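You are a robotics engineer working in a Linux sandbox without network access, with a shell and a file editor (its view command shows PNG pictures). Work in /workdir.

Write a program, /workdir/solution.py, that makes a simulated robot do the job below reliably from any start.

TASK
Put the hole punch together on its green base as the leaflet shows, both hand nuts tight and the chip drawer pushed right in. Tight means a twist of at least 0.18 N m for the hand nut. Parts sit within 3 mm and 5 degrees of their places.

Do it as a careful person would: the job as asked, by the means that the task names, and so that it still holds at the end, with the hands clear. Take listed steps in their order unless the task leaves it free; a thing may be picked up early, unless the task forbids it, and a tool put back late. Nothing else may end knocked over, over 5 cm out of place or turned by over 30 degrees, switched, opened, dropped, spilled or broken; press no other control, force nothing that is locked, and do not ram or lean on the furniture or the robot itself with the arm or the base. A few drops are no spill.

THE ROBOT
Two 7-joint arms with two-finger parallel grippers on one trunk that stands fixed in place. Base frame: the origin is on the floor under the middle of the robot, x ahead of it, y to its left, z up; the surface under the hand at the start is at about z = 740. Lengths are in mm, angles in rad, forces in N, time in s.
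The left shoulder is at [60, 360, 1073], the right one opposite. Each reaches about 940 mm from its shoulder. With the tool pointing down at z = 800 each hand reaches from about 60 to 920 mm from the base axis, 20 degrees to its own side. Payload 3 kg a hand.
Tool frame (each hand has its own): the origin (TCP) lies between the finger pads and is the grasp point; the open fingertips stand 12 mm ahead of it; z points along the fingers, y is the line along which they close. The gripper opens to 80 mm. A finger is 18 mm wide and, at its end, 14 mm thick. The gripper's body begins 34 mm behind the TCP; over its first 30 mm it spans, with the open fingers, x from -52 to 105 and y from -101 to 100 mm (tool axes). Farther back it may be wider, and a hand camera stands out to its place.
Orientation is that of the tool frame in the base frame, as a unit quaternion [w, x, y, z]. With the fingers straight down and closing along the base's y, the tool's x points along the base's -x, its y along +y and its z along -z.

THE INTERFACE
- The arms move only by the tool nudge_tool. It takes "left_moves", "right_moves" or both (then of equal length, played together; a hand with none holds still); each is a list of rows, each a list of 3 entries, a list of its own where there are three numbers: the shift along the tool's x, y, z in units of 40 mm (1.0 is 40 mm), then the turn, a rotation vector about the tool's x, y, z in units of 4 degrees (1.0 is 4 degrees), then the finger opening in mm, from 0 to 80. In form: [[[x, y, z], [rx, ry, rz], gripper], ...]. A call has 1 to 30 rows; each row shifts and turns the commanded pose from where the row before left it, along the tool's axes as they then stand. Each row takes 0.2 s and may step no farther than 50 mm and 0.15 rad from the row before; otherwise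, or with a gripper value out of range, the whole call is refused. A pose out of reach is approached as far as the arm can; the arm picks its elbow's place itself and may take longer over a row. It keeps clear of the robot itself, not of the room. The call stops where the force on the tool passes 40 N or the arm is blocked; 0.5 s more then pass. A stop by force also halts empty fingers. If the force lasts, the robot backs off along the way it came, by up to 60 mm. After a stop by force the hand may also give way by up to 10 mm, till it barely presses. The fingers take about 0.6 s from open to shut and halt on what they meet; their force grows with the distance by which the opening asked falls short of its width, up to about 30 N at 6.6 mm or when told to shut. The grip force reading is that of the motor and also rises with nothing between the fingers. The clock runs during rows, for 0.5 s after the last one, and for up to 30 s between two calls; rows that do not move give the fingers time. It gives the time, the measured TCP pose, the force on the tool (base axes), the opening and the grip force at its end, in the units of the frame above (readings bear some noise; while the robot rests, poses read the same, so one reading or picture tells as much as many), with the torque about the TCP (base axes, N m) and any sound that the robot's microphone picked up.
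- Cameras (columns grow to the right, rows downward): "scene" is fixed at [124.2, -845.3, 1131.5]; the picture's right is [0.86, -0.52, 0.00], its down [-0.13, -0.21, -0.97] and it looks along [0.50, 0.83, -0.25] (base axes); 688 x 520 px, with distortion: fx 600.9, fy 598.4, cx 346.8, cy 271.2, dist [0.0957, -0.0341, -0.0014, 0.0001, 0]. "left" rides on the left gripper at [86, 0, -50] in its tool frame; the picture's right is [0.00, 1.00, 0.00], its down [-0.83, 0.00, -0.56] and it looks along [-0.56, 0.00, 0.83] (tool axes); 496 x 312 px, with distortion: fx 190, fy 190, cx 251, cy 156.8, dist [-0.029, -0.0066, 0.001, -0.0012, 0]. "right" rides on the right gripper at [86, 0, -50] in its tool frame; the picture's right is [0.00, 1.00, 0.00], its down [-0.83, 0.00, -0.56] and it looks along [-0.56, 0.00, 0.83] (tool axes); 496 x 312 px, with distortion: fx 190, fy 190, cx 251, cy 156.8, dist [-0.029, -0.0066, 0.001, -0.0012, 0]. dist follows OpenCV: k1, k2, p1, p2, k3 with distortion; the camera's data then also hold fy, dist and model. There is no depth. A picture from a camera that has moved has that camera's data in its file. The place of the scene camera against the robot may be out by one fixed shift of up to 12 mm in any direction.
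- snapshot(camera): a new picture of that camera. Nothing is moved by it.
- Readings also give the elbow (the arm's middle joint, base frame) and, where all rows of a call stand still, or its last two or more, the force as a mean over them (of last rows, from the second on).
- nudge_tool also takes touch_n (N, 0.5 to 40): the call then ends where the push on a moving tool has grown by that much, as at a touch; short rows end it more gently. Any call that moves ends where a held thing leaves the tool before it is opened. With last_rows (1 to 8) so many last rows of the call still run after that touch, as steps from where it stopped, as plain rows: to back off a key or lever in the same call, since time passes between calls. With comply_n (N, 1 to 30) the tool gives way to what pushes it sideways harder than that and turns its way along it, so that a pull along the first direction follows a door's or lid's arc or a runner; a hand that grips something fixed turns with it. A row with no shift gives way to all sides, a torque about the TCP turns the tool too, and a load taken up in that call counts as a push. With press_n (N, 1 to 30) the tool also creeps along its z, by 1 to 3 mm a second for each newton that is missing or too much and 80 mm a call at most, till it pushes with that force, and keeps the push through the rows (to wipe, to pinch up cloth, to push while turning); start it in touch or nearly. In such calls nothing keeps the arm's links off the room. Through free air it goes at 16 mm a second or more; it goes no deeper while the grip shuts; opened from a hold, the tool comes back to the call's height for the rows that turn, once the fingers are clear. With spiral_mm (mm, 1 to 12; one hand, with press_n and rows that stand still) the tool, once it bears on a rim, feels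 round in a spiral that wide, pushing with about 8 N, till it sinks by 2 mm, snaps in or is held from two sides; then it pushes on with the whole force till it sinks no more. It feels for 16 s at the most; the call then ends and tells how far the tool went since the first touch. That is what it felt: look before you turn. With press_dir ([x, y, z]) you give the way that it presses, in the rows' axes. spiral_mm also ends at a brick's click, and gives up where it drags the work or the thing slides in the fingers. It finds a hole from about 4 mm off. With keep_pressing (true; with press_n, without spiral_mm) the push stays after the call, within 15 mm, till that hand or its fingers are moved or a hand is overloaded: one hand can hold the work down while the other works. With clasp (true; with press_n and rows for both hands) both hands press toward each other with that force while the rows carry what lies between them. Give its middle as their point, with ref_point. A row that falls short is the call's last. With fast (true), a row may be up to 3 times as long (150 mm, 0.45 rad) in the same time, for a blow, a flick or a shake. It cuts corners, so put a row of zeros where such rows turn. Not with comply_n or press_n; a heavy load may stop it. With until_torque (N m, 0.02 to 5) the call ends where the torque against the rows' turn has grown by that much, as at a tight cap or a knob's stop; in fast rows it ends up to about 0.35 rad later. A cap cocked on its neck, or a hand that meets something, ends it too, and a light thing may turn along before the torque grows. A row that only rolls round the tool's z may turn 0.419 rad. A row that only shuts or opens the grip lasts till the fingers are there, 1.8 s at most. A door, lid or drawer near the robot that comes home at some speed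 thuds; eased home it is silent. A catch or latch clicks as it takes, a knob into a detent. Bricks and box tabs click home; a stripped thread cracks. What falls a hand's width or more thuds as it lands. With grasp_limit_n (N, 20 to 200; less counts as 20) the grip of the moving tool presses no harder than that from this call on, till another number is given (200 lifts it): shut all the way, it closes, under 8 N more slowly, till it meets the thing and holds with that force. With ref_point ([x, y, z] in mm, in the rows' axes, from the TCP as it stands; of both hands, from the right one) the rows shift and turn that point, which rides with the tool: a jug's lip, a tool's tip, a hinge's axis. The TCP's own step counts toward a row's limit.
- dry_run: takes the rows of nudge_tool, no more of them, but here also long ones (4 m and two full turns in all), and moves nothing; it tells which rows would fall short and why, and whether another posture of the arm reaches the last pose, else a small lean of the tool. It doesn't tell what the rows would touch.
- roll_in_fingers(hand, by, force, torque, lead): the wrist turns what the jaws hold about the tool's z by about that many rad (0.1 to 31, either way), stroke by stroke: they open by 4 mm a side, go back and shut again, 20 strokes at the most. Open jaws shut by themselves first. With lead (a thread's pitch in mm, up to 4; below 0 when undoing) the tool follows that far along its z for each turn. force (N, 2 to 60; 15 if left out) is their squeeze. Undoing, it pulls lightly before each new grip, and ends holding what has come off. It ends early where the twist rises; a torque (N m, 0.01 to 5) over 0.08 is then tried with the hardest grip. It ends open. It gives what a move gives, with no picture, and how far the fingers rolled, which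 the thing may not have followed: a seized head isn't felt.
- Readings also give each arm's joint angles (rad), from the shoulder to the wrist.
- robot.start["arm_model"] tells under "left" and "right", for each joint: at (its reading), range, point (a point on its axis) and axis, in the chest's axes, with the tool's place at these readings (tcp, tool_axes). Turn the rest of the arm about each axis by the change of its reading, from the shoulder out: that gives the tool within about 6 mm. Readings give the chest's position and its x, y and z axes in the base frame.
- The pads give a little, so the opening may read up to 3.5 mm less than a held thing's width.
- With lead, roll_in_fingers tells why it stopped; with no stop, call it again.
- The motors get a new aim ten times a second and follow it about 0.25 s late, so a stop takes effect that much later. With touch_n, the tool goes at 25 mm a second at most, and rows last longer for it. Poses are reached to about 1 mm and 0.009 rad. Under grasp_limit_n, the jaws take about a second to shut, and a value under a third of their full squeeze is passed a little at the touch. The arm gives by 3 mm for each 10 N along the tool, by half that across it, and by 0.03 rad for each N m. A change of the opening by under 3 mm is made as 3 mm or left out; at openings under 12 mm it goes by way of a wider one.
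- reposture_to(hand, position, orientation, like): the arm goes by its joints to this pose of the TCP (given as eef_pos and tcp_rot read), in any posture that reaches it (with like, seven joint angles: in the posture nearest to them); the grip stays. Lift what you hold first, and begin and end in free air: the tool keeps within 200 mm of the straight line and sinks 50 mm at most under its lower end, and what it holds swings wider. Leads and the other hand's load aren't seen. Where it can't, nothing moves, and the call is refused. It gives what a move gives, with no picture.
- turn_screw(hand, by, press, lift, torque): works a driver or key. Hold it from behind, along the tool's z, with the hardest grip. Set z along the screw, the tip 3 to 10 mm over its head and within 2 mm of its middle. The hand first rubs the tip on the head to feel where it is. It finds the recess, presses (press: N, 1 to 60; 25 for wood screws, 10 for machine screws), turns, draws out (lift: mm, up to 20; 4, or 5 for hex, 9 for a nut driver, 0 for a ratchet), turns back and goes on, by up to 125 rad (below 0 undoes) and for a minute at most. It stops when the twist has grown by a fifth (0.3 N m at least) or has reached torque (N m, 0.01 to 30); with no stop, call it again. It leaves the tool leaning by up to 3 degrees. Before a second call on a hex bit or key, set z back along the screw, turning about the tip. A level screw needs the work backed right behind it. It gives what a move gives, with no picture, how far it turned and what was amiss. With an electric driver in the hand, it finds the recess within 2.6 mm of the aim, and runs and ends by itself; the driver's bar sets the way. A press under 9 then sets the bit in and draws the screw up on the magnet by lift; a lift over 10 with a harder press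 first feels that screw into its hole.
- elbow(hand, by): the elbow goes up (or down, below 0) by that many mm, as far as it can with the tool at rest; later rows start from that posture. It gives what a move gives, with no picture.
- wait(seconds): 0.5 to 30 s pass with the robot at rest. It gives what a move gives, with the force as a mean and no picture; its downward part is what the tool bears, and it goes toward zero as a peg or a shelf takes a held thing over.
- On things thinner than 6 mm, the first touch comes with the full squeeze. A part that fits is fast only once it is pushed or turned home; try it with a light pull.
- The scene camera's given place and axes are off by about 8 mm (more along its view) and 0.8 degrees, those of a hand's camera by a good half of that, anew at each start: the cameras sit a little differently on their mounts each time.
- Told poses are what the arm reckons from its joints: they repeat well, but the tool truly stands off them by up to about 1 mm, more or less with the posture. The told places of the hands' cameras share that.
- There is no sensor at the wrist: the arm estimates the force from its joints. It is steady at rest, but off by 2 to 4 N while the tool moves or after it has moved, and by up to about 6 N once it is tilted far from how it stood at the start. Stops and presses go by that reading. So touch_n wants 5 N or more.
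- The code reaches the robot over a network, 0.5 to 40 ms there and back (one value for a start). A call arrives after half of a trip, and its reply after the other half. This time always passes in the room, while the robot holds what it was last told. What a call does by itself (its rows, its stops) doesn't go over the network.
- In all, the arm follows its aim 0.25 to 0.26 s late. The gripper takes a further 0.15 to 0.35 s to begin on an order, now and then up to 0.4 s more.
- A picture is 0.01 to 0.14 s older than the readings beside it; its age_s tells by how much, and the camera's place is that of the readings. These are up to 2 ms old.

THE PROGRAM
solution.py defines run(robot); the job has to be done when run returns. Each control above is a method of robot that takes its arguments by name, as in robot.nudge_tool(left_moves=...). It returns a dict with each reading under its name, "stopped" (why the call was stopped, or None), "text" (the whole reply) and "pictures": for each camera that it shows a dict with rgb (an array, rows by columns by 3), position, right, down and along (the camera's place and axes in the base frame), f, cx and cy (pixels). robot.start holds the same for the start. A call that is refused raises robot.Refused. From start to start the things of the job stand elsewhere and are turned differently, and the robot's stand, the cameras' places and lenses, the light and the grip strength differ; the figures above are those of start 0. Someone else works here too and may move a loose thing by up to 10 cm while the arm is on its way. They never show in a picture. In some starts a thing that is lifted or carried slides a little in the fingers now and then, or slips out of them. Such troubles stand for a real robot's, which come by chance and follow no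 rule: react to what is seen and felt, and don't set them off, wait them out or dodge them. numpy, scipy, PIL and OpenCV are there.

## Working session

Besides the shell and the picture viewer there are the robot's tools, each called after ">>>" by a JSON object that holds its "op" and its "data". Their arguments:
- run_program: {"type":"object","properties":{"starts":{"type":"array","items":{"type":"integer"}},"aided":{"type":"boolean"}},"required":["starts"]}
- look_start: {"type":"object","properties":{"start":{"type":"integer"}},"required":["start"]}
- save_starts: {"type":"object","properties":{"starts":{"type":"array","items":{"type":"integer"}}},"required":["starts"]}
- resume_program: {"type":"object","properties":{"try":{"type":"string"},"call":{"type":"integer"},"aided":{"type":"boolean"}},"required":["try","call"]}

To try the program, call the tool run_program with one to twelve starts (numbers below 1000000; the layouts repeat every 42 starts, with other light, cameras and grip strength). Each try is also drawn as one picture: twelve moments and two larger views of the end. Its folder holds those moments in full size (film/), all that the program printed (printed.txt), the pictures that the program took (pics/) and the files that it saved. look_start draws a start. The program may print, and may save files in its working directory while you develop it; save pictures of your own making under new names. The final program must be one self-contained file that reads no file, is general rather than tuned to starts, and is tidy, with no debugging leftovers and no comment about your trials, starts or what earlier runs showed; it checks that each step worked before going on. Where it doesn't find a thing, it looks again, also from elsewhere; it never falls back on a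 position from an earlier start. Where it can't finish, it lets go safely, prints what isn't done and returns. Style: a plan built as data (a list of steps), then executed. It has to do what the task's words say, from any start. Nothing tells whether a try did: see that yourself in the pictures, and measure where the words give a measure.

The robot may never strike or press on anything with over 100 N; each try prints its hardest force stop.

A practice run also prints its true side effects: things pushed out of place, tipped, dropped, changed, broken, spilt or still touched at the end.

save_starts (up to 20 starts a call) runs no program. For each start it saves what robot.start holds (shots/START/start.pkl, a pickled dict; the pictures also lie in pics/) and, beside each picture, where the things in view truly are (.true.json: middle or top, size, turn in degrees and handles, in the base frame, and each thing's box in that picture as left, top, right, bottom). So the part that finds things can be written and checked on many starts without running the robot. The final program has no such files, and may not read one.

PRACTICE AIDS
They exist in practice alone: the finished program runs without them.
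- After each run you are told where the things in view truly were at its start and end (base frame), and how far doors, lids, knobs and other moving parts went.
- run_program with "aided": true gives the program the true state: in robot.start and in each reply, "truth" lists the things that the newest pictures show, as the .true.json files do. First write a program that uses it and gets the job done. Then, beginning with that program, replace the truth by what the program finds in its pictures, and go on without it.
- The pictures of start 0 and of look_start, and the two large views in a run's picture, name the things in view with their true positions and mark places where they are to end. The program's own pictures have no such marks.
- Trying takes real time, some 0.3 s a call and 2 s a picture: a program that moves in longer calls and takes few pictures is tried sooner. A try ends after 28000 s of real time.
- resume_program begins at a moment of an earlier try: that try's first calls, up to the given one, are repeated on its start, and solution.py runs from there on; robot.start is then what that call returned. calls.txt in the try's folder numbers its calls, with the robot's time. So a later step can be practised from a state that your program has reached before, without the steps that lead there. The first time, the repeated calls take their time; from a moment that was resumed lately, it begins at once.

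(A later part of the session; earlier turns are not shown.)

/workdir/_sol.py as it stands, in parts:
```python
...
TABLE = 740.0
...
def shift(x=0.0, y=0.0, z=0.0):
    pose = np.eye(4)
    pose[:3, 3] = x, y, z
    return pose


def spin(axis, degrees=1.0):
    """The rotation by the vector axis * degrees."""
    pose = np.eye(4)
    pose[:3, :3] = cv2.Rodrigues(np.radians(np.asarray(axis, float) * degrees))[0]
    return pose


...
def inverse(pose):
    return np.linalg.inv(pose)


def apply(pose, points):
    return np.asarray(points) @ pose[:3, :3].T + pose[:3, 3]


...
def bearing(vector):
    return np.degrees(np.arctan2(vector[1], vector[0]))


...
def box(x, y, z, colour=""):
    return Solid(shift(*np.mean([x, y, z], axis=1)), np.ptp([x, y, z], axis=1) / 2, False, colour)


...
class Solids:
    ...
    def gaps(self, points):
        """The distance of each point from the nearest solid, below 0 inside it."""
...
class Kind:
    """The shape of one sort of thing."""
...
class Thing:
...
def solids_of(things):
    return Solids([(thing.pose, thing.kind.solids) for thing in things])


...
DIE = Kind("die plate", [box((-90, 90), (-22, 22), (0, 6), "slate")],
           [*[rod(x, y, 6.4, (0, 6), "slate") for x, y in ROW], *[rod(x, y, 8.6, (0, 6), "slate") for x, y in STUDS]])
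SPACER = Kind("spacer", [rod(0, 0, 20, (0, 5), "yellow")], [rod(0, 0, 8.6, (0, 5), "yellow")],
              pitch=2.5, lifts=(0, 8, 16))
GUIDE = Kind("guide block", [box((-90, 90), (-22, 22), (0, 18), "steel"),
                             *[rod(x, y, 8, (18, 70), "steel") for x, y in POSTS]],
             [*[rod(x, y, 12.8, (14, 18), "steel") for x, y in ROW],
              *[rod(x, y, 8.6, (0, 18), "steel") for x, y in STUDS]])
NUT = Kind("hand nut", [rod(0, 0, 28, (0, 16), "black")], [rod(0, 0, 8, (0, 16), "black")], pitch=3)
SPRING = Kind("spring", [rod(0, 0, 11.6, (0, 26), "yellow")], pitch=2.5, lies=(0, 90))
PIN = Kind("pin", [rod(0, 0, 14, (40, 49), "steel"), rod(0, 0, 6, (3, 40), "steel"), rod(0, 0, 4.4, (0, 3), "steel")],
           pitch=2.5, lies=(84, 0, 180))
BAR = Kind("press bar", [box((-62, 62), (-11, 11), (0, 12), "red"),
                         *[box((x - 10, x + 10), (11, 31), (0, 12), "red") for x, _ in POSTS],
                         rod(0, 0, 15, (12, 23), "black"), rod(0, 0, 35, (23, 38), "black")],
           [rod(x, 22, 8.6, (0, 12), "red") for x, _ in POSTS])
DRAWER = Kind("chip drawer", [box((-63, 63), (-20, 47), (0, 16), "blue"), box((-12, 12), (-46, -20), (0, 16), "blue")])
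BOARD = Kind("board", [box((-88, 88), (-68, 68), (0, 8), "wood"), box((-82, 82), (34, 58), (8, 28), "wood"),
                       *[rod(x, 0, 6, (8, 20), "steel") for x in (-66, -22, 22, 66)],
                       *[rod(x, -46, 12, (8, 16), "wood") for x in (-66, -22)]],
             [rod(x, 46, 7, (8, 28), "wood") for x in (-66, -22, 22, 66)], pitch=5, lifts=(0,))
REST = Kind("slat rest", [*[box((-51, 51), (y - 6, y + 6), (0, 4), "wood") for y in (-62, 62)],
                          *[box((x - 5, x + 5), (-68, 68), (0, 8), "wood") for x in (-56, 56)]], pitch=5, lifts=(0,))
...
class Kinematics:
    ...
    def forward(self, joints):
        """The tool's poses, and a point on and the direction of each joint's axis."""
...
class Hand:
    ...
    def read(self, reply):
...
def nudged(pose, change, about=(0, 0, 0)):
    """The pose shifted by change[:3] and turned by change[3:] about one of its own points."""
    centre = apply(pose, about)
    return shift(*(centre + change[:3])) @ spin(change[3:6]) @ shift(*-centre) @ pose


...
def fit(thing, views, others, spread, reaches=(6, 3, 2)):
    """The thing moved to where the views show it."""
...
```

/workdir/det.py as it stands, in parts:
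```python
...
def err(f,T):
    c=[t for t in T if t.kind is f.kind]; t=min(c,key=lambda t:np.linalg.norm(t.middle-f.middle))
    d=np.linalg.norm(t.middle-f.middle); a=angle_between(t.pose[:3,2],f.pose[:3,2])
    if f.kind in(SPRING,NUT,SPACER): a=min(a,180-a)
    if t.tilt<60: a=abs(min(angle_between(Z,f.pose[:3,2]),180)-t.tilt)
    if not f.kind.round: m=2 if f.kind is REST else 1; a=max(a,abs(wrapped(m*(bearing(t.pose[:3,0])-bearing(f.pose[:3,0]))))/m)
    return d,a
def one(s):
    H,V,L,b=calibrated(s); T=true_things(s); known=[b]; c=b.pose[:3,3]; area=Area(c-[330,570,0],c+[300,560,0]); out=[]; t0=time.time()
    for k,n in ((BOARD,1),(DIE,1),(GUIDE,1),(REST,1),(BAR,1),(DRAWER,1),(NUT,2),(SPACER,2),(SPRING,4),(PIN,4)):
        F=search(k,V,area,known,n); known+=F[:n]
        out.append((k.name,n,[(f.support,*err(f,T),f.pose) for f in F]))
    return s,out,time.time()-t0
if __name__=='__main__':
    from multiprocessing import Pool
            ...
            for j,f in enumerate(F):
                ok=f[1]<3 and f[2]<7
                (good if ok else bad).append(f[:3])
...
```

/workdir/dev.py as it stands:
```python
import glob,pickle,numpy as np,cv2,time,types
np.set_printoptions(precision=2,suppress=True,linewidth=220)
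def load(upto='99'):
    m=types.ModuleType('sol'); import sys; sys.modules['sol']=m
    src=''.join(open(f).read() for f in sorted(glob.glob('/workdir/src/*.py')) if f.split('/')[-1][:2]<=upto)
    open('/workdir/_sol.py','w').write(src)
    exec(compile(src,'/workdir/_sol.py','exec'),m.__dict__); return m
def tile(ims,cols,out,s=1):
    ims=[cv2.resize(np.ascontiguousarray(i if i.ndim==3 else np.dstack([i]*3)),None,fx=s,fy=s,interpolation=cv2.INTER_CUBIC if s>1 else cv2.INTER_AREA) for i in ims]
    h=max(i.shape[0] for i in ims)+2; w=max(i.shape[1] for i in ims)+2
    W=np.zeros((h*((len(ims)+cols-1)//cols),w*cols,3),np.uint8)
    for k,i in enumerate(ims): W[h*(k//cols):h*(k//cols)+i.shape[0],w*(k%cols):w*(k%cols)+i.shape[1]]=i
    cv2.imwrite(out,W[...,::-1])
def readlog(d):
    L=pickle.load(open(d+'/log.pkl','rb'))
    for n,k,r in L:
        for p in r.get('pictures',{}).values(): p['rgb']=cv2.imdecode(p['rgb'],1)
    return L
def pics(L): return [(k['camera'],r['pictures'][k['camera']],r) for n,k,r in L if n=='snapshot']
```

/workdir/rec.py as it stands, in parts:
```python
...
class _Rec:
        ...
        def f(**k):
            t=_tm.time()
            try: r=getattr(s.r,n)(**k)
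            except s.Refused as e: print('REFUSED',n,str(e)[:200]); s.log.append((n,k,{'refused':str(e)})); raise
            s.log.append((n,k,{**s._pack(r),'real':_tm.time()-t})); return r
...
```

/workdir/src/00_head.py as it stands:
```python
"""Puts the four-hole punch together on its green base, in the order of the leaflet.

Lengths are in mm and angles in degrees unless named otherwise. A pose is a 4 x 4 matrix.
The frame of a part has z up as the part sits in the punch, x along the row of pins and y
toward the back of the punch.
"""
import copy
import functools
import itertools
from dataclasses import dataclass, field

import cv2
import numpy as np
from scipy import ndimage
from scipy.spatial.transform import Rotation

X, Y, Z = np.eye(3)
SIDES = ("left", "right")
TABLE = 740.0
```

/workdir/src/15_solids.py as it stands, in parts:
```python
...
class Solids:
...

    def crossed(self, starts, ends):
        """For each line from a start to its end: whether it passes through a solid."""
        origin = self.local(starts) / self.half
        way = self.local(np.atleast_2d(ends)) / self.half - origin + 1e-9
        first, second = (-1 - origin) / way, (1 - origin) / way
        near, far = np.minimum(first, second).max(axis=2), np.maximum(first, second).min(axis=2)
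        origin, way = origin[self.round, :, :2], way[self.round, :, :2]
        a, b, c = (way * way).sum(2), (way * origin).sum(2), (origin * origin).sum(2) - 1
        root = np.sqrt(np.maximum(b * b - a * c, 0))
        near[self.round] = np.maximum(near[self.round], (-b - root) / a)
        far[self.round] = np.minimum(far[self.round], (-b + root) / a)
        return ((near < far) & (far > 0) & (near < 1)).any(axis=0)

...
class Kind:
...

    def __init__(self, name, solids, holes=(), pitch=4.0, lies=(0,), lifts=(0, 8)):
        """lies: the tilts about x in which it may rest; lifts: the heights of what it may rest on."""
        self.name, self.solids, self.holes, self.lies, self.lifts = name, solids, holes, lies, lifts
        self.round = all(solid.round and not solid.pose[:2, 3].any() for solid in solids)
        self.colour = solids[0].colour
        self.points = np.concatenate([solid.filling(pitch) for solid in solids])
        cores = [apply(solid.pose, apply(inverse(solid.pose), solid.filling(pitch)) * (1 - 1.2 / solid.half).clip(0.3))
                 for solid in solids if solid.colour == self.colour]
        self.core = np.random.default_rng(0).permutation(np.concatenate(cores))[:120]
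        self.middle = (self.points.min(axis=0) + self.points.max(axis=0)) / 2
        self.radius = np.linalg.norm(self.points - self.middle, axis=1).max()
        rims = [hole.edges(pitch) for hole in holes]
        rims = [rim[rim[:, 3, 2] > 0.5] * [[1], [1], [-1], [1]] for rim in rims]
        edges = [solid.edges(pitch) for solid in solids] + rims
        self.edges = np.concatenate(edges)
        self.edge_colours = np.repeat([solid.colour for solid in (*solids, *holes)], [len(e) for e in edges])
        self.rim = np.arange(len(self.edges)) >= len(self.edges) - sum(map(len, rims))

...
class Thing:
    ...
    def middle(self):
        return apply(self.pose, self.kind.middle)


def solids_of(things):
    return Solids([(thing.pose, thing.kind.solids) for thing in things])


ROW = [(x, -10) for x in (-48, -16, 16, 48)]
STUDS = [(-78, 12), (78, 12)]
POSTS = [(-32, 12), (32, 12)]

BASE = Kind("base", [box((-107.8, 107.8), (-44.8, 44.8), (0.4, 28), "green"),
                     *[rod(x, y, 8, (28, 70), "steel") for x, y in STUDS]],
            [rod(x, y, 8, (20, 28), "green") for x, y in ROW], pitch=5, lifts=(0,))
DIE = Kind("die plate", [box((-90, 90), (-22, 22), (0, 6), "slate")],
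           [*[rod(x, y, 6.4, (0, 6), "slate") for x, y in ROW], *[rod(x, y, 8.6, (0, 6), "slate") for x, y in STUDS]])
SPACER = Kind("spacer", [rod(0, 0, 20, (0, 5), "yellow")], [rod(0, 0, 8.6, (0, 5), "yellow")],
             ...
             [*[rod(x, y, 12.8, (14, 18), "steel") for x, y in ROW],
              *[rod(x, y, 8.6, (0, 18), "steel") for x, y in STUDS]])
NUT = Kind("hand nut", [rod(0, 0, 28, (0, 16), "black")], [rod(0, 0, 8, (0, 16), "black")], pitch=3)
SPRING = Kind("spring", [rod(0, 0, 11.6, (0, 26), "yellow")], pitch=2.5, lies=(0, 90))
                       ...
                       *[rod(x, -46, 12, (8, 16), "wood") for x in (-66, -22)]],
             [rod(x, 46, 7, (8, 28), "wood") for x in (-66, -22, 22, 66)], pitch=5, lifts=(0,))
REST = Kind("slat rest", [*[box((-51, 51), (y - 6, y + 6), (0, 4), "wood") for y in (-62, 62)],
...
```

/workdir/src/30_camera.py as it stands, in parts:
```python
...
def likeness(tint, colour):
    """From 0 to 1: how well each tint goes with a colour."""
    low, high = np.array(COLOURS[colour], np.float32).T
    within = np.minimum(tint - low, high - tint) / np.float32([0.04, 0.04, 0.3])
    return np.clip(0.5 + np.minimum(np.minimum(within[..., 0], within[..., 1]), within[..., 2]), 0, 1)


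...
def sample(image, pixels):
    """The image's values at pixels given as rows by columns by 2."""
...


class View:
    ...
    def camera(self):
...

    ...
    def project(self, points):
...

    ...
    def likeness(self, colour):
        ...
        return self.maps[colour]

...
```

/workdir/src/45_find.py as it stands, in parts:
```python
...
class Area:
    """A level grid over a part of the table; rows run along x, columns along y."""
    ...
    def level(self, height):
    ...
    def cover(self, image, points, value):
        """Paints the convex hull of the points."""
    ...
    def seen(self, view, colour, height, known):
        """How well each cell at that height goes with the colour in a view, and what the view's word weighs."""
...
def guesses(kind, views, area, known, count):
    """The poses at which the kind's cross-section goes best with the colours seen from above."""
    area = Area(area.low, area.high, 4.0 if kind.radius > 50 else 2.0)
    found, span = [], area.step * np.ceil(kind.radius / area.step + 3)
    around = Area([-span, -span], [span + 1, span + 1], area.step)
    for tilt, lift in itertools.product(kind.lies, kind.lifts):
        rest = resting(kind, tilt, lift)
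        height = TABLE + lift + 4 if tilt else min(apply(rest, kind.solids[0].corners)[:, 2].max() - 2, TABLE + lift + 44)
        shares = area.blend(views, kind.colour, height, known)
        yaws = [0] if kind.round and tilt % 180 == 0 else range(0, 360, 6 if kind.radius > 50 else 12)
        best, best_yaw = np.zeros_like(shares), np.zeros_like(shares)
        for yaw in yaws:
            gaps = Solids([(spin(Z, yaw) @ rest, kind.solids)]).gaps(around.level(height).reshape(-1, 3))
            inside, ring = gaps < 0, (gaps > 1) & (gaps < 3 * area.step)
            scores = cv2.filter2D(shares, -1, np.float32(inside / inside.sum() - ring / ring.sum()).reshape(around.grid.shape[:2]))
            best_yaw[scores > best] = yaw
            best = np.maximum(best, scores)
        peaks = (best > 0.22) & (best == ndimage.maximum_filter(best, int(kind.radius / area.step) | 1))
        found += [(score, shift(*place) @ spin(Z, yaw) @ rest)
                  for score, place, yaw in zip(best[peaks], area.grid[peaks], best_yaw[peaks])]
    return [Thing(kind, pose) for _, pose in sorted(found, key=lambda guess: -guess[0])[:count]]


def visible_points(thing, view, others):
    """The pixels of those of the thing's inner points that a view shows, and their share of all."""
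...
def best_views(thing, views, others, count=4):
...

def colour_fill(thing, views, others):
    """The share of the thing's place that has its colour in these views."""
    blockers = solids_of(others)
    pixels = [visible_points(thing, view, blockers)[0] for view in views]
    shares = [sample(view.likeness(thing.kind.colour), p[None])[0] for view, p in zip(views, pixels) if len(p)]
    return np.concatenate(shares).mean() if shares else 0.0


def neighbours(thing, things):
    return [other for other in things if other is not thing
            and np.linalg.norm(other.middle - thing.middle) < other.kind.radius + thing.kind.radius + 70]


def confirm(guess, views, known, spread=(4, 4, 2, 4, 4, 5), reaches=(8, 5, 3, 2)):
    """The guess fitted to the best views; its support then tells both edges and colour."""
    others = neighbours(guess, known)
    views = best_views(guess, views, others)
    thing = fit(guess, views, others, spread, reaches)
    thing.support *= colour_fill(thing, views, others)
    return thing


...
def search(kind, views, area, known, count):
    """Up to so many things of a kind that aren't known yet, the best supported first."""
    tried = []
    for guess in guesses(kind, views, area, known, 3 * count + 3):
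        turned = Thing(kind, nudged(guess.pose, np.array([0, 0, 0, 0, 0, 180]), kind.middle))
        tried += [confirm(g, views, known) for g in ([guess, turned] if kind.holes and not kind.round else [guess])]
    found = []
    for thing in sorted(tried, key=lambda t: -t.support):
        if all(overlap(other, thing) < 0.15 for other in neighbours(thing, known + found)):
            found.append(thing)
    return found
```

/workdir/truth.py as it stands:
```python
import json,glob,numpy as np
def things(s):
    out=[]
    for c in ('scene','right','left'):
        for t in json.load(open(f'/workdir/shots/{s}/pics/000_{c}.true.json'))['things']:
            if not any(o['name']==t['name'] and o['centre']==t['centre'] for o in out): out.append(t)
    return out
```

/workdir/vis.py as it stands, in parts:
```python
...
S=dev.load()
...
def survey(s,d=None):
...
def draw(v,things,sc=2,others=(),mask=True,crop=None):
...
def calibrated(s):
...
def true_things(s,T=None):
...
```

```bash
cd /workdir && export OMP_NUM_THREADS=1 OPENBLAS_NUM_THREADS=1; cat >> src/45_find.py <<'E'


def find_clutter(views, area, known):
    """Stand-ins for the larger things on the table that are no part of the punch.

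    Those that reach the back of the area are taken for leaflets on their stands.
    """
    bare = np.zeros(area.grid.shape[:2], np.float32)
    for view in views:
        share, weight = area.seen(view, "table", TABLE, [])
        bare = np.maximum(bare, cv2.blur(share * (weight > 0.03), (3, 3)))
    for thing in known:
        for solid in thing.kind.solids:
            area.cover(bare, apply(thing.pose, solid.corners), 1)
    covered = ndimage.binary_opening(bare < 0.6, np.ones((11, 11)))
    labels, count = ndimage.label(covered)
    clutter = []
    for region in (labels == label for label in range(1, count + 1)):
        points = area.grid[region][:, :2]
        if region[-1].any():
            columns = np.flatnonzero(region.any(axis=0))
            front = area.grid[region.argmax(axis=0)[columns], columns]
            front = front[front[:, 0] < np.percentile(front[:, 0], 20) + 30]
            along = cv2.fitLine(np.float32(front[:, :2]), cv2.DIST_HUBER, 0, 0.01, 0.01)[:2, 0]
            pose = shift(*front[:, :2].mean(axis=0), TABLE) @ spin(Z, bearing(along) % 180 - 180)
            local = apply(inverse(pose), front)
            sides, foot = (local[:, 0].min() - 3, local[:, 0].max() + 3), np.median(local[:, 1]) - 3
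            sheet = box(sides, (0, 340), (-100, 5), "steel")
            sheet.pose = shift(0, foot, 0) @ spin(X, 55) @ sheet.pose
            clutter.append(Thing(Kind("leaflet", [sheet], pitch=30), pose))
        elif len(points) * area.step ** 2 > 1500:
            middle, size, yaw = cv2.minAreaRect(np.float32(points))
            block = box(*np.outer(size, [-0.5, 0.5]), (0, 45), "wood")
            clutter.append(Thing(Kind("clutter", [block], pitch=30), shift(*middle, TABLE) @ spin(Z, yaw)))
    return clutter
E
cat > t.py <<'E'
from det import *
R={r[0]:r for r in pickle.load(open('det.pkl','rb'))}; K={k.name:k for k in (BOARD,DIE,GUIDE,REST,BAR,DRAWER)}
ims=[]
for s in (0,4,9,18,25,28,33,40):
    H,V,L,b=calibrated(s); c=b.pose[:3,3]; area=Area(c-[330,570,0],c+[300,560,0])
    known=[b]+[Thing(K[o[0]],o[2][0][3]) for o in R[s][1][:6]]
    C=find_clutter(V,area,known)
    w=np.array([area.seen(v,'table',TABLE,[])[1] for v in V]); k=w.argmax(0)
    im=np.take_along_axis(np.array([sample(v.rgb,v.project(area.level(TABLE)))*160/np.exp(v.hand.table_tint[2]) for v in V]),k[None,...,None],0)[0].clip(0,255).astype(np.uint8)
    g=solids_of(C).gaps(area.level(TABLE+1).reshape(-1,3)).reshape(k.shape); im[np.abs(g)<1.2]=(255,0,255)
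    ims.append(im[::-1,::-1]); print(s,[(t.kind.name,(t.middle-c).round().tolist()) for t in C])
dev.tile(ims,3,'v/a.png')
E
python t.py
```

```text
0 [('clutter', [-307.0, -549.0, 22.0]), ('clutter', [-313.0, -419.0, 22.0]), ('clutter', [-312.0, 430.0, 22.0]), ('clutter', [-13.0, 429.0, 22.0]), ('clutter', [-19.0, 542.0, 22.0]), ('leaflet', [287.0, 483.0, 112.0]), ('leaflet', [320.0, -127.0, 112.0])]
4 [('clutter', [-14.0, 430.0, 22.0]), ('clutter', [-26.0, 542.0, 22.0]), ('leaflet', [285.0, 483.0, 112.0]), ('leaflet', [326.0, 10.0, 112.0])]
9 [('clutter', [-313.0, -510.0, 22.0]), ('clutter', [-317.0, 410.0, 22.0]), ('clutter', [-300.0, 545.0, 22.0]), ('clutter', [-12.0, 430.0, 22.0]), ('clutter', [-24.0, 541.0, 22.0]), ('leaflet', [286.0, 482.0, 112.0]), ('leaflet', [312.0, 33.0, 112.0])]
18 [('clutter', [-292.0, 466.0, 22.0]), ('clutter', [-13.0, 432.0, 22.0]), ('clutter', [-22.0, 544.0, 22.0]), ('leaflet', [288.0, 485.0, 112.0]), ('leaflet', [308.0, -19.0, 112.0])]
25 [('clutter', [-313.0, 443.0, 22.0]), ('clutter', [-298.0, 544.0, 22.0]), ('clutter', [-13.0, 430.0, 22.0]), ('clutter', [-24.0, 542.0, 22.0]), ('leaflet', [288.0, 487.0, 112.0]), ('leaflet', [330.0, -26.0, 112.0])]
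28 [('clutter', [-292.0, 458.0, 22.0]), ('clutter', [-13.0, 430.0, 22.0]), ('clutter', [-24.0, 542.0, 22.0]), ('leaflet', [288.0, 483.0, 112.0]), ('leaflet', [321.0, -30.0, 112.0])]
33 [('clutter', [-314.0, 431.0, 22.0]), ('clutter', [-13.0, 430.0, 22.0]), ('clutter', [-23.0, 542.0, 22.0]), ('clutter', [186.0, 463.0, 22.0]), ('clutter', [179.0, 536.0, 22.0]), ('leaflet', [321.0, -10.0, 112.0]), ('leaflet', [334.0, 442.0, 112.0])]
40 [('clutter', [-313.0, 450.0, 22.0]), ('clutter', [-302.0, 546.0, 22.0]), ('clutter', [-13.0, 430.0, 22.0]), ('clutter', [-24.0, 541.0, 22.0]), ('leaflet', [289.0, 499.0, 112.0]), ('leaflet', [341.0, -57.0, 112.0])]
```

View /workdir/v/a.png

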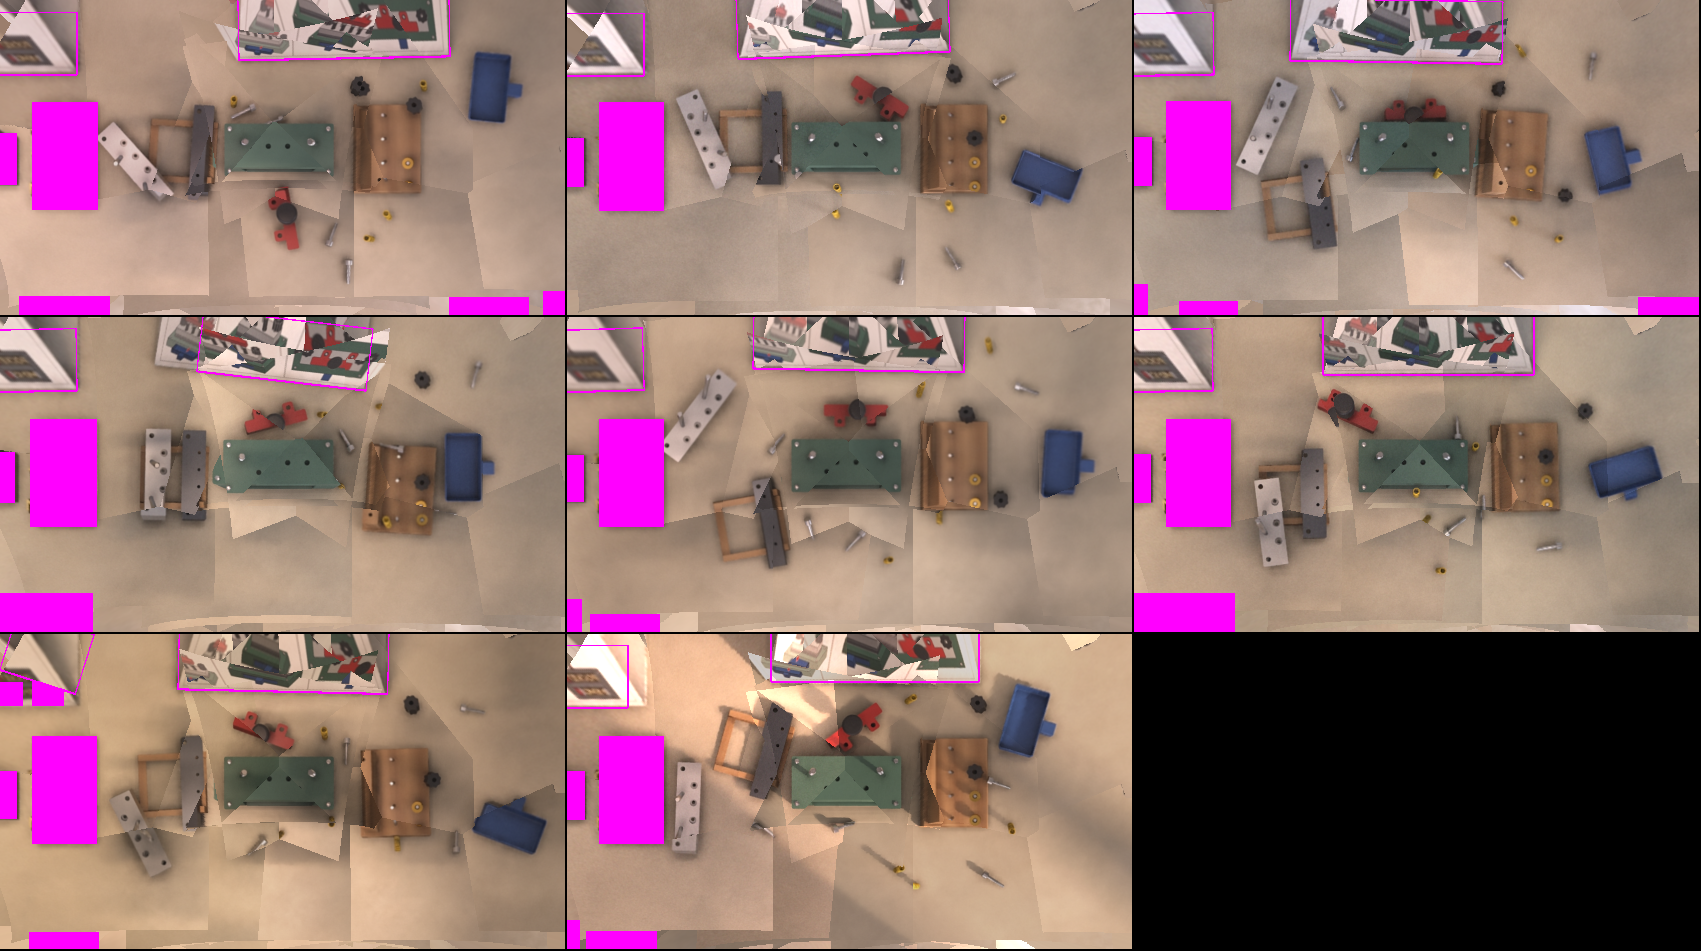

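```bash
cd /workdir && export OMP_NUM_THREADS=1 OPENBLAS_NUM_THREADS=1; python - <<'E'
s=open('src/45_find.py').read()
a=s.index("            front = front[front[:, 0] <"); b=s.index("            sheet = box(")
s=s[:a]+'''            nearest = front[front[:, 0] <= np.percentile(front[:, 0], 60), :2]
            line = cv2.fitLine(np.float32(nearest), cv2.DIST_L1, 0, 0.01, 0.01)[:, 0]
            pose = shift(*line[2:], TABLE) @ spin(Z, bearing(line) % 180 - 180)
            local = apply(inverse(pose), front)
            ends = local[np.abs(local[:, 1]) < 20, 0]
'''+s[b:]
s=s.replace('sheet = box(sides, (0, 340)','sheet = box((ends.min() - 3, ends.max() + 3), (0, 340)').replace("shift(0, foot, 0) @ spin(X, 55)","spin(X, 55)")
s=s.replace('''    covered = ndimage.binary_opening(bare < 0.6, np.ones((11, 11)))
''','''    covered = ndimage.binary_opening(bare < 0.6, np.ones((11, 11)))
    covered |= ndimage.binary_closing(covered, np.ones((9, 9)))
''')
a=s.index("def colour_fill"); b=s.index("def neighbours")
s=s[:a]+'''def colour_fill(thing, views, others):
    """The share of the thing's place that has its colour; less where it is hardly seen."""
    blockers, filled, weights = solids_of(others), 0.0, 0.2
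    for view in views:
        pixels, share = visible_points(thing, view, blockers)
        weight = share * (200 / np.linalg.norm(thing.middle - view.camera[:3, 3])) ** 2
        if share:
            filled += weight * sample(view.likeness(thing.kind.colour), pixels[None]).mean()
            weights += weight
    return filled / weights


'''+s[b:]
s=s.replace('''    views = best_views(guess, views, others)
    thing = fit(guess, views, others, spread, reaches)
    thing.support *= colour_fill(thing, views, others)''','''    thing = fit(guess, best_views(guess, views, others), others, spread, reaches)
    thing.support *= colour_fill(thing, views, others) ** 2''')
open('src/45_find.py','w').write(s)
s=open('det.py').read()
s=s.replace("        F=search(k,V","        if k is NUT: known+=find_clutter(V,area,known)\n        F=search(k,V")
s=s.replace("    if f.kind in(SPRING,NUT,SPACER): a=min(a,180-a)","    if f.kind in(SPRING,NUT,SPACER,PIN): a=min(a,180-a)")
s=s.replace("ok=f[1]<3 and f[2]<7","ok=f[1]<3.5 and f[2]<10")
open('det.py','w').write(s)
E
python det.py
```

```text
Still running in the background as job /tmp/bash_jobs.1000/4d9a1b3808bf (pid 4063).
```

```bash
cd /workdir && cat /tmp/bash_jobs.1000/4d9a1b3808bf/stdout; export OMP_NUM_THREADS=1 OPENBLAS_NUM_THREADS=1; cat > t.py <<'E'
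from det import *
import cProfile,pstats
cv2.setNumThreads(1)
p=cProfile.Profile(); s,out,t=p.runcall(one,0); pstats.Stats(p).sort_stats('cumtime').print_stats(16)
E
python t.py | cut -c1-130 | grep _sol
```

```text
time 28.71004081340063
board good 43 sup [0.22 0.25 0.29] err [1.06 0.7 ] false [0.09 0.08 0.08 0.08]
die plate good 43 sup [0.3  0.33 0.38] err [0.7  0.45] false [0.04 0.04 0.04 0.04]
guide block good 43 sup [0.23 0.25 0.31] err [0.92 0.83] false [0.09 0.08 0.08 0.08]
slat rest good 43 sup [0.24 0.26 0.31] err [1.18 0.69] false [0.17 0.16 0.16 0.16]
press bar good 43 sup [0.22 0.23 0.29] err [0.73 0.77] false [0.04 0.03 0.02 0.02]
chip drawer good 43 sup [0.44 0.47 0.53] err [0.91 1.44] false []
hand nut good 84 sup [0.17 0.21 0.34] err [0.81 2.13] false [0.09 0.07 0.05 0.05] 2(0.18 8mm 24deg)
spacer good 85 sup [0.16 0.19 0.25] err [0.95 1.84] false [0.07 0.07 0.07 0.07]
spring good 169 sup [0.2  0.37 0.53] err [1.02 1.92] false [0.09 0.05 0.05 0.04]
pin good 152 sup [0.15 0.2  0.3 ] err [1.14 2.42] false [0.23 0.22 0.19 0.19] 3(0.23 1mm 14deg) 3(0.19 327mm 36deg) 4(0.30 4mm 12deg) 4(0.07 463mm 76deg) 12(0.34 2mm 12deg) 16(0.23 3mm 12deg) 18(0.32 1mm 21deg) 18(0.17 387mm 50deg) 23(0.23 1mm 13deg) 24(0.33 2mm 12deg) 24(0.27 1mm 10deg) 24(0.26 4mm 7deg) 26(0.28 2mm 25deg) 29(0.26 3mm 21deg)
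       10    0.003    0.000   28.988    2.899 /workdir/_sol.py:771(search)
       10    0.224    0.022   20.693    2.069 /workdir/_sol.py:704(guesses)
       92    0.002    0.000    8.223    0.089 /workdir/_sol.py:759(confirm)
       92    0.002    0.000    7.040    0.077 /workdir/_sol.py:603(fit)
       92    0.157    0.002    7.021    0.076 /workdir/_sol.py:581(settle)
      390    0.458    0.001    4.689    0.012 /workdir/_sol.py:678(seen)
       25    0.111    0.004    4.657    0.186 /workdir/_sol.py:693(blend)
      368    0.011    0.000    2.970    0.008 /workdir/_sol.py:610(trace)
     1236    0.181    0.000    2.786    0.002 /workdir/_sol.py:526(__init__)
    27975    2.092    0.000    2.500    0.000 /workdir/_sol.py:398(pixels)
    22340    0.015    0.000    1.920    0.000 /workdir/_sol.py:607(pose)
    22412    0.427    0.000    1.913    0.000 /workdir/_sol.py:575(nudged)
    21012    0.043    0.000    1.827    0.000 /workdir/_sol.py:612(<lambda>)
```

```bash
cd /workdir && export OMP_NUM_THREADS=1 OPENBLAS_NUM_THREADS=1; python - <<'E'
s=open('src/45_find.py').read()
s=s.replace('''            scores = cv2.filter2D(shares, -1, np.float32(inside / inside.sum() - ring / ring.sum()).reshape(around.grid.shape[:2]))
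''','''            stencil = np.float32(inside / inside.sum() - ring / ring.sum()).reshape(around.grid.shape[:2])
            scores = signal.fftconvolve(shares, stencil[::-1, ::-1], "same")
''')
open('src/45_find.py','w').write(s)
s=open('src/00_head.py').read()
s=s.replace("from scipy import ndimage","from scipy import ndimage, signal")
open('src/00_head.py','w').write(s)
E
cat > t.py <<'E'
from det import *
R=pickle.load(open('det.pkl','rb')); ims=[]
for s,out,_ in R:
    c=[(PIN,j,f) for j,f in enumerate(out[9][2]) if (j<4 and (f[1]>3.5 or f[2]>10 or f[0]<.17)) or (j>=4 and f[0]>.15)]+[(NUT,j,f) for j,f in enumerate(out[6][2][:2]) if f[1]>3.5]
    if not c: continue
    H,V,L,b=calibrated(s); T=[t for t in true_things(s) if t.kind not in(PIN,NUT)]+[b]
    for k,j,f in c:
        t=Thing(k,f[3])
        for v in best_views(t,V,T,2):
            im=draw(v,[t],int(np.clip(np.linalg.norm(t.middle-v.camera[:3,3])/60,3,6)),T,False,196); cv2.putText(im,'%d #%d %.2f %.0fmm %.0f'%(s,j,*f[:3]),(2,12),0,.45,(255,255,255)); ims.append(im)
print(len(ims)); dev.tile(ims[:80],10,'v/a.png')
E
python t.py
```

```text
62
```

View /workdir/v/a.png

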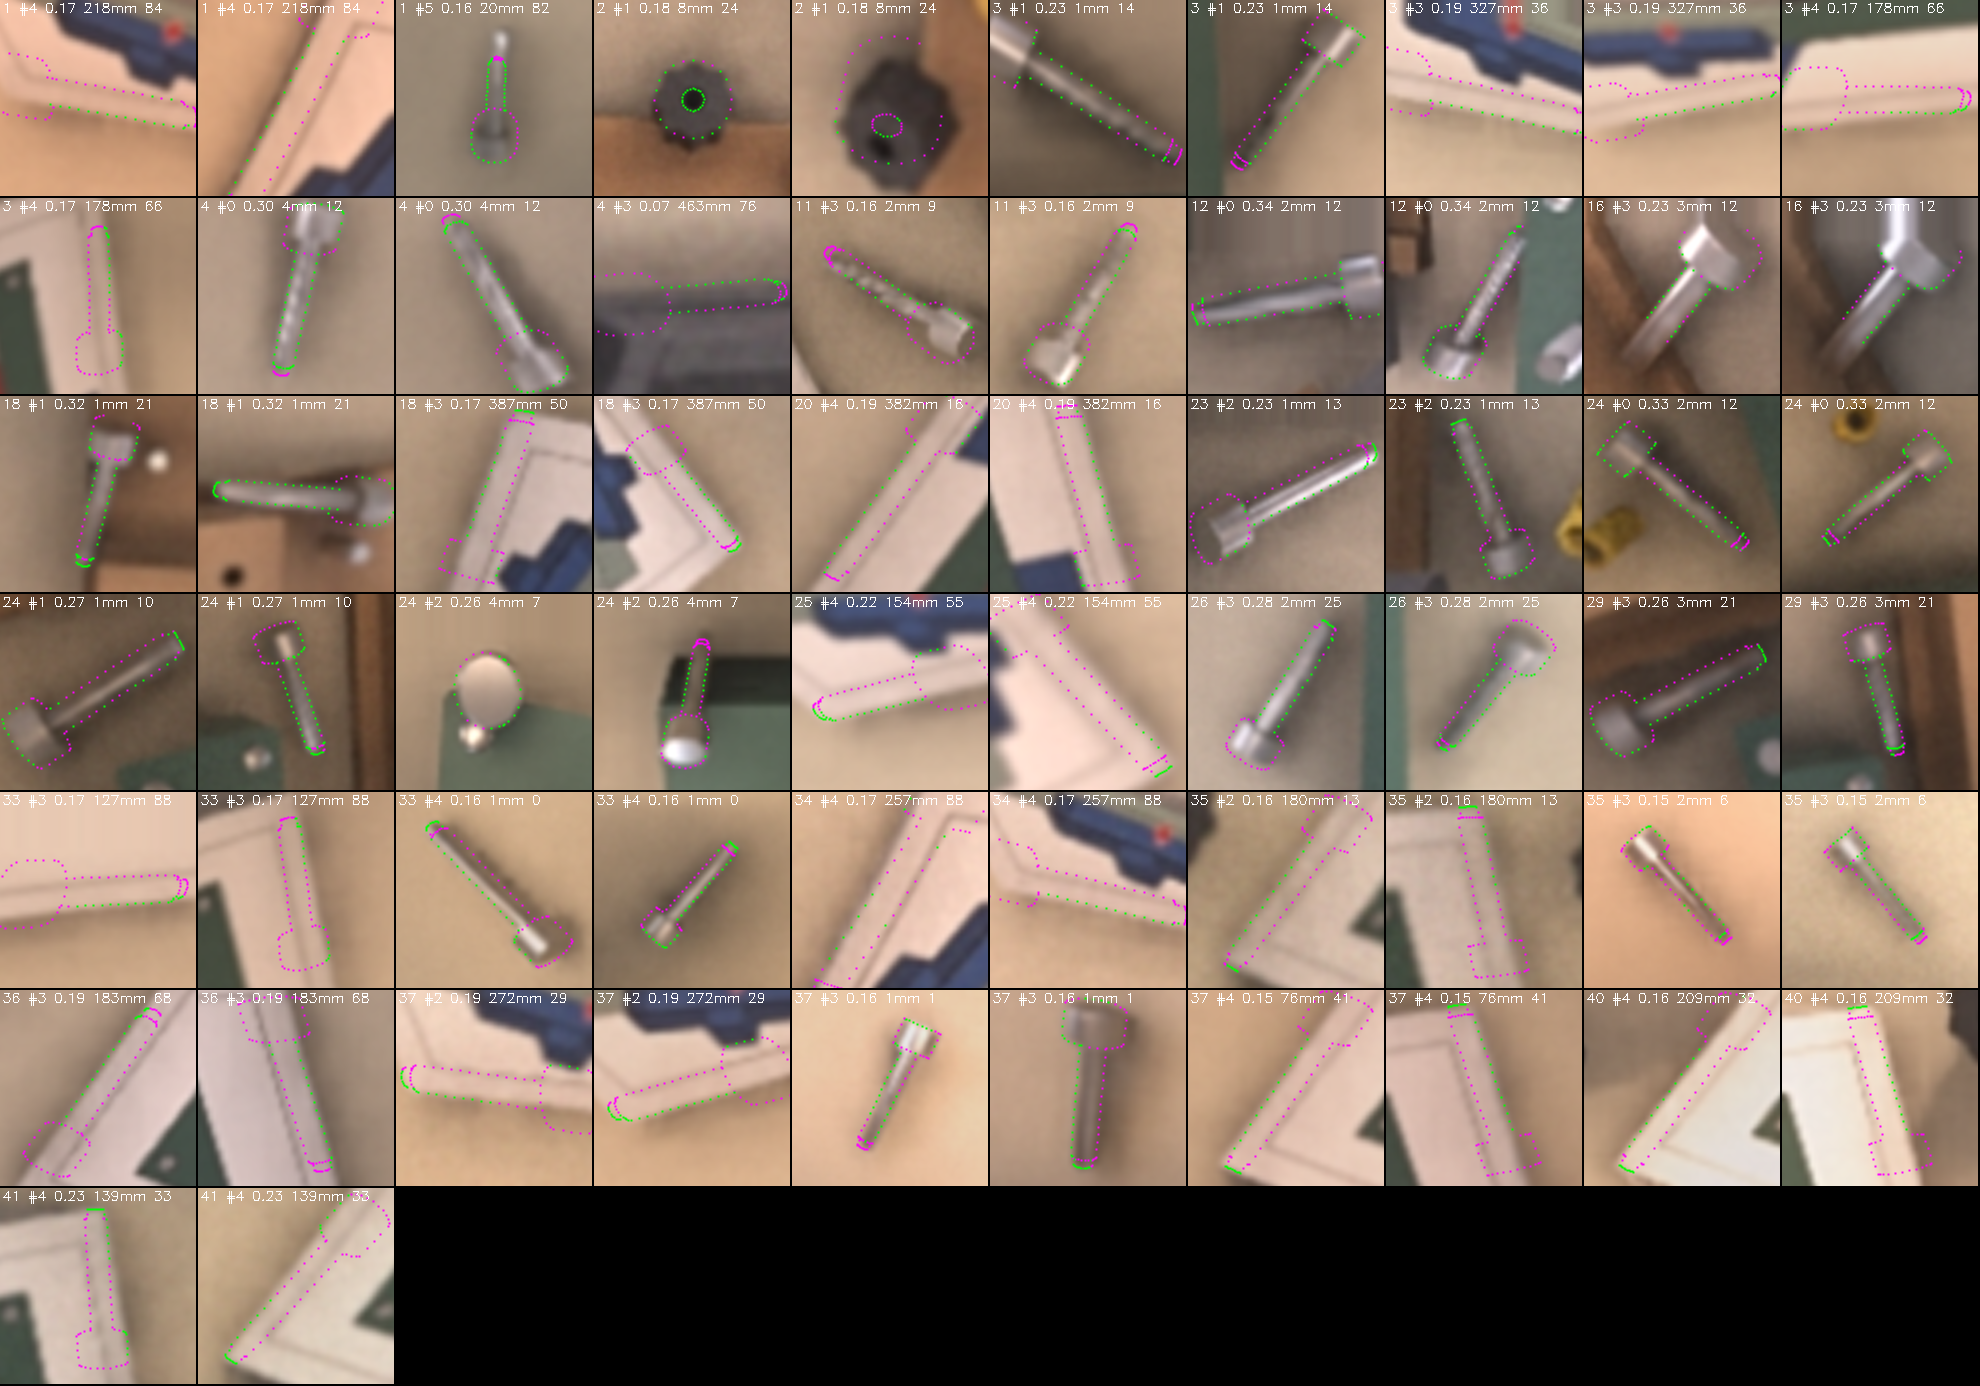

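```bash
cd /workdir && export OMP_NUM_THREADS=1 OPENBLAS_NUM_THREADS=1; python - <<'E'
s=open('src/45_find.py').read()
s=s.replace('''            sheet = box((ends.min() - 3, ends.max() + 3), (0, 340), (-100, 5), "steel")
''','''            sides = ends.min() - 4, ends.max() + 4
            sheet, lip = box(sides, (0, 340), (-100, 5), "steel"), box(sides, (-3, 30), (0, 16), "steel")
''').replace('Kind("leaflet", [sheet], pitch=30)','Kind("leaflet", [sheet, lip], pitch=30)')
s=s.replace('''        turned = Thing(kind, nudged(guess.pose, np.array([0, 0, 0, 0, 0, 180]), kind.middle))
        tried += [confirm(g, views, known) for g in ([guess, turned] if kind.holes and not kind.round else [guess])]
''','''        if colour_fill(guess, views, neighbours(guess, known)) > 0.35:
            tried += [confirm(Thing(kind, nudged(guess.pose, np.r_[0, 0, 0, turn], kind.middle)), views, known)
                      for turn in [(0, 0, 0), *kind.lookalikes]]
''')
open('src/45_find.py','w').write(s)
s=open('src/15_solids.py').read()
s=s.replace('''lies=(0,), lifts=(0, 8)):
        """lies: the tilts about x in which it may rest; lifts: the heights of what it may rest on."""
''','''lies=(0,), lifts=(0, 8), lookalikes=()):
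        """lies: the tilts about x in which it may rest; lifts: the heights of what it may rest on;
        lookalikes: turns that hardly change its look from above."""
        self.lookalikes = lookalikes
''')
s=s.replace('''ROW = [(x, -10)''','''REVERSED = [(0, 0, 180)]
PROPPED = [(22, 0, 0), (-22, 0, 0), (0, 22, 0), (0, -22, 0)]
ROW = [(x, -10)''')
s=s.replace('''"green") for x, y in ROW], pitch=5, lifts=(0,))''','''"green") for x, y in ROW], pitch=5, lifts=(0,), lookalikes=REVERSED)''')
s=s.replace('''(0, 6), "slate") for x, y in STUDS]])''','''(0, 6), "slate") for x, y in STUDS]],
           lookalikes=REVERSED)''')
s=s.replace('''(0, 18), "steel") for x, y in STUDS]])''','''(0, 18), "steel") for x, y in STUDS]], lookalikes=REVERSED)''')
s=s.replace('''(0, 16), "black")], pitch=3)''','''(0, 16), "black")], pitch=3, lookalikes=PROPPED)''')
s=s.replace('''for x in (-66, -22, 22, 66)], pitch=5, lifts=(0,))''','''for x in (-66, -22, 22, 66)], pitch=5, lifts=(0,), lookalikes=REVERSED)''')
s=s.replace('''    def crossed(self, starts, ends):
        """For each line from a start to its end: whether it passes through a solid."""
''','''    def crossed(self, starts, ends):
        return self.entries(starts, ends) < 1

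    def entries(self, starts, ends):
        """For each line from a start to its end: the share of the way up to the first solid, or 1."""
''').replace("return ((near < far) & (far > 0) & (near < 1)).any(axis=0)","return np.where((near < far) & (far > 0), near, 1).min(axis=0, initial=1)")
s=s.replace('''        return apply(self.pose, self.kind.middle)
''','''        return apply(self.pose, self.kind.middle)

    @functools.cached_property
    def tops(self):
        """The corner of the thing's footprint, and its height there for every square millimetre."""
        points = apply(self.pose, self.kind.points)
        low, high = points.min(axis=0).astype(int) - 1, points.max(axis=0).astype(int) + 3
        above = np.mgrid[low[0]:high[0], low[1]:high[1], high[2]:high[2] + 1].reshape(3, -1).T
        depth = high[2] - TABLE
        heights = high[2] - depth * solids_of([self]).entries(above, above - depth * Z)
        return low[:2], heights.reshape(high[:2] - low[:2]).astype(np.float32)
''')
open('src/15_solids.py','w').write(s)
s=open('det.py').read()
s=s.replace("for f in F]))\n","for f in F]))\n    pickle.dump([(t.kind.name,t.pose,t.kind.solids if t.kind.name in('leaflet','clutter') else None) for t in known],open(f'scenes/{s}.pkl','wb'))\n")
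s=s.replace("ok=f[1]<3.5 and f[2]<10","ok=f[1]<4.5 and f[2]<(30 if i==9 else 10)")
open('det.py','w').write(s)
E
mkdir -p scenes; (python det.py > det.txt 2>&1 &) ; python - <<'E'
from vis import *
H,V,L=survey(0); a=H['right'].arm; print(a.low,a.high); t,p,ax=a.forward(a.rest[None]); print(S.apply(S.inverse(t[0]),p[0])); print(p[0])
E
```

```text
[-2.86 -1.73 -2.86  0.1  -2.86 -0.58 -3.65] [2.86 1.73 2.86 3.04 2.86 3.12 2.08]
[[ 516.71  -47.55   21.88]
 [ 516.71  -47.55   21.88]
 [ 549.29  -49.16 -292.43]
 [ 467.48  -41.76 -300.9 ]
 [  87.72   -7.73 -207.04]
 [  87.72   -7.73 -207.04]
 [   0.06    0.03 -100.  ]]
[[  60.13 -360.01 1072.7 ]
 [  60.13 -360.01 1072.7 ]
 [  27.43 -361.71 1387.  ]
 [ 109.23 -354.32 1395.5 ]
 [ 489.04 -320.3  1301.8 ]
 [ 489.04 -320.3  1301.8 ]
 [ 576.74 -312.52 1194.8 ]]
```

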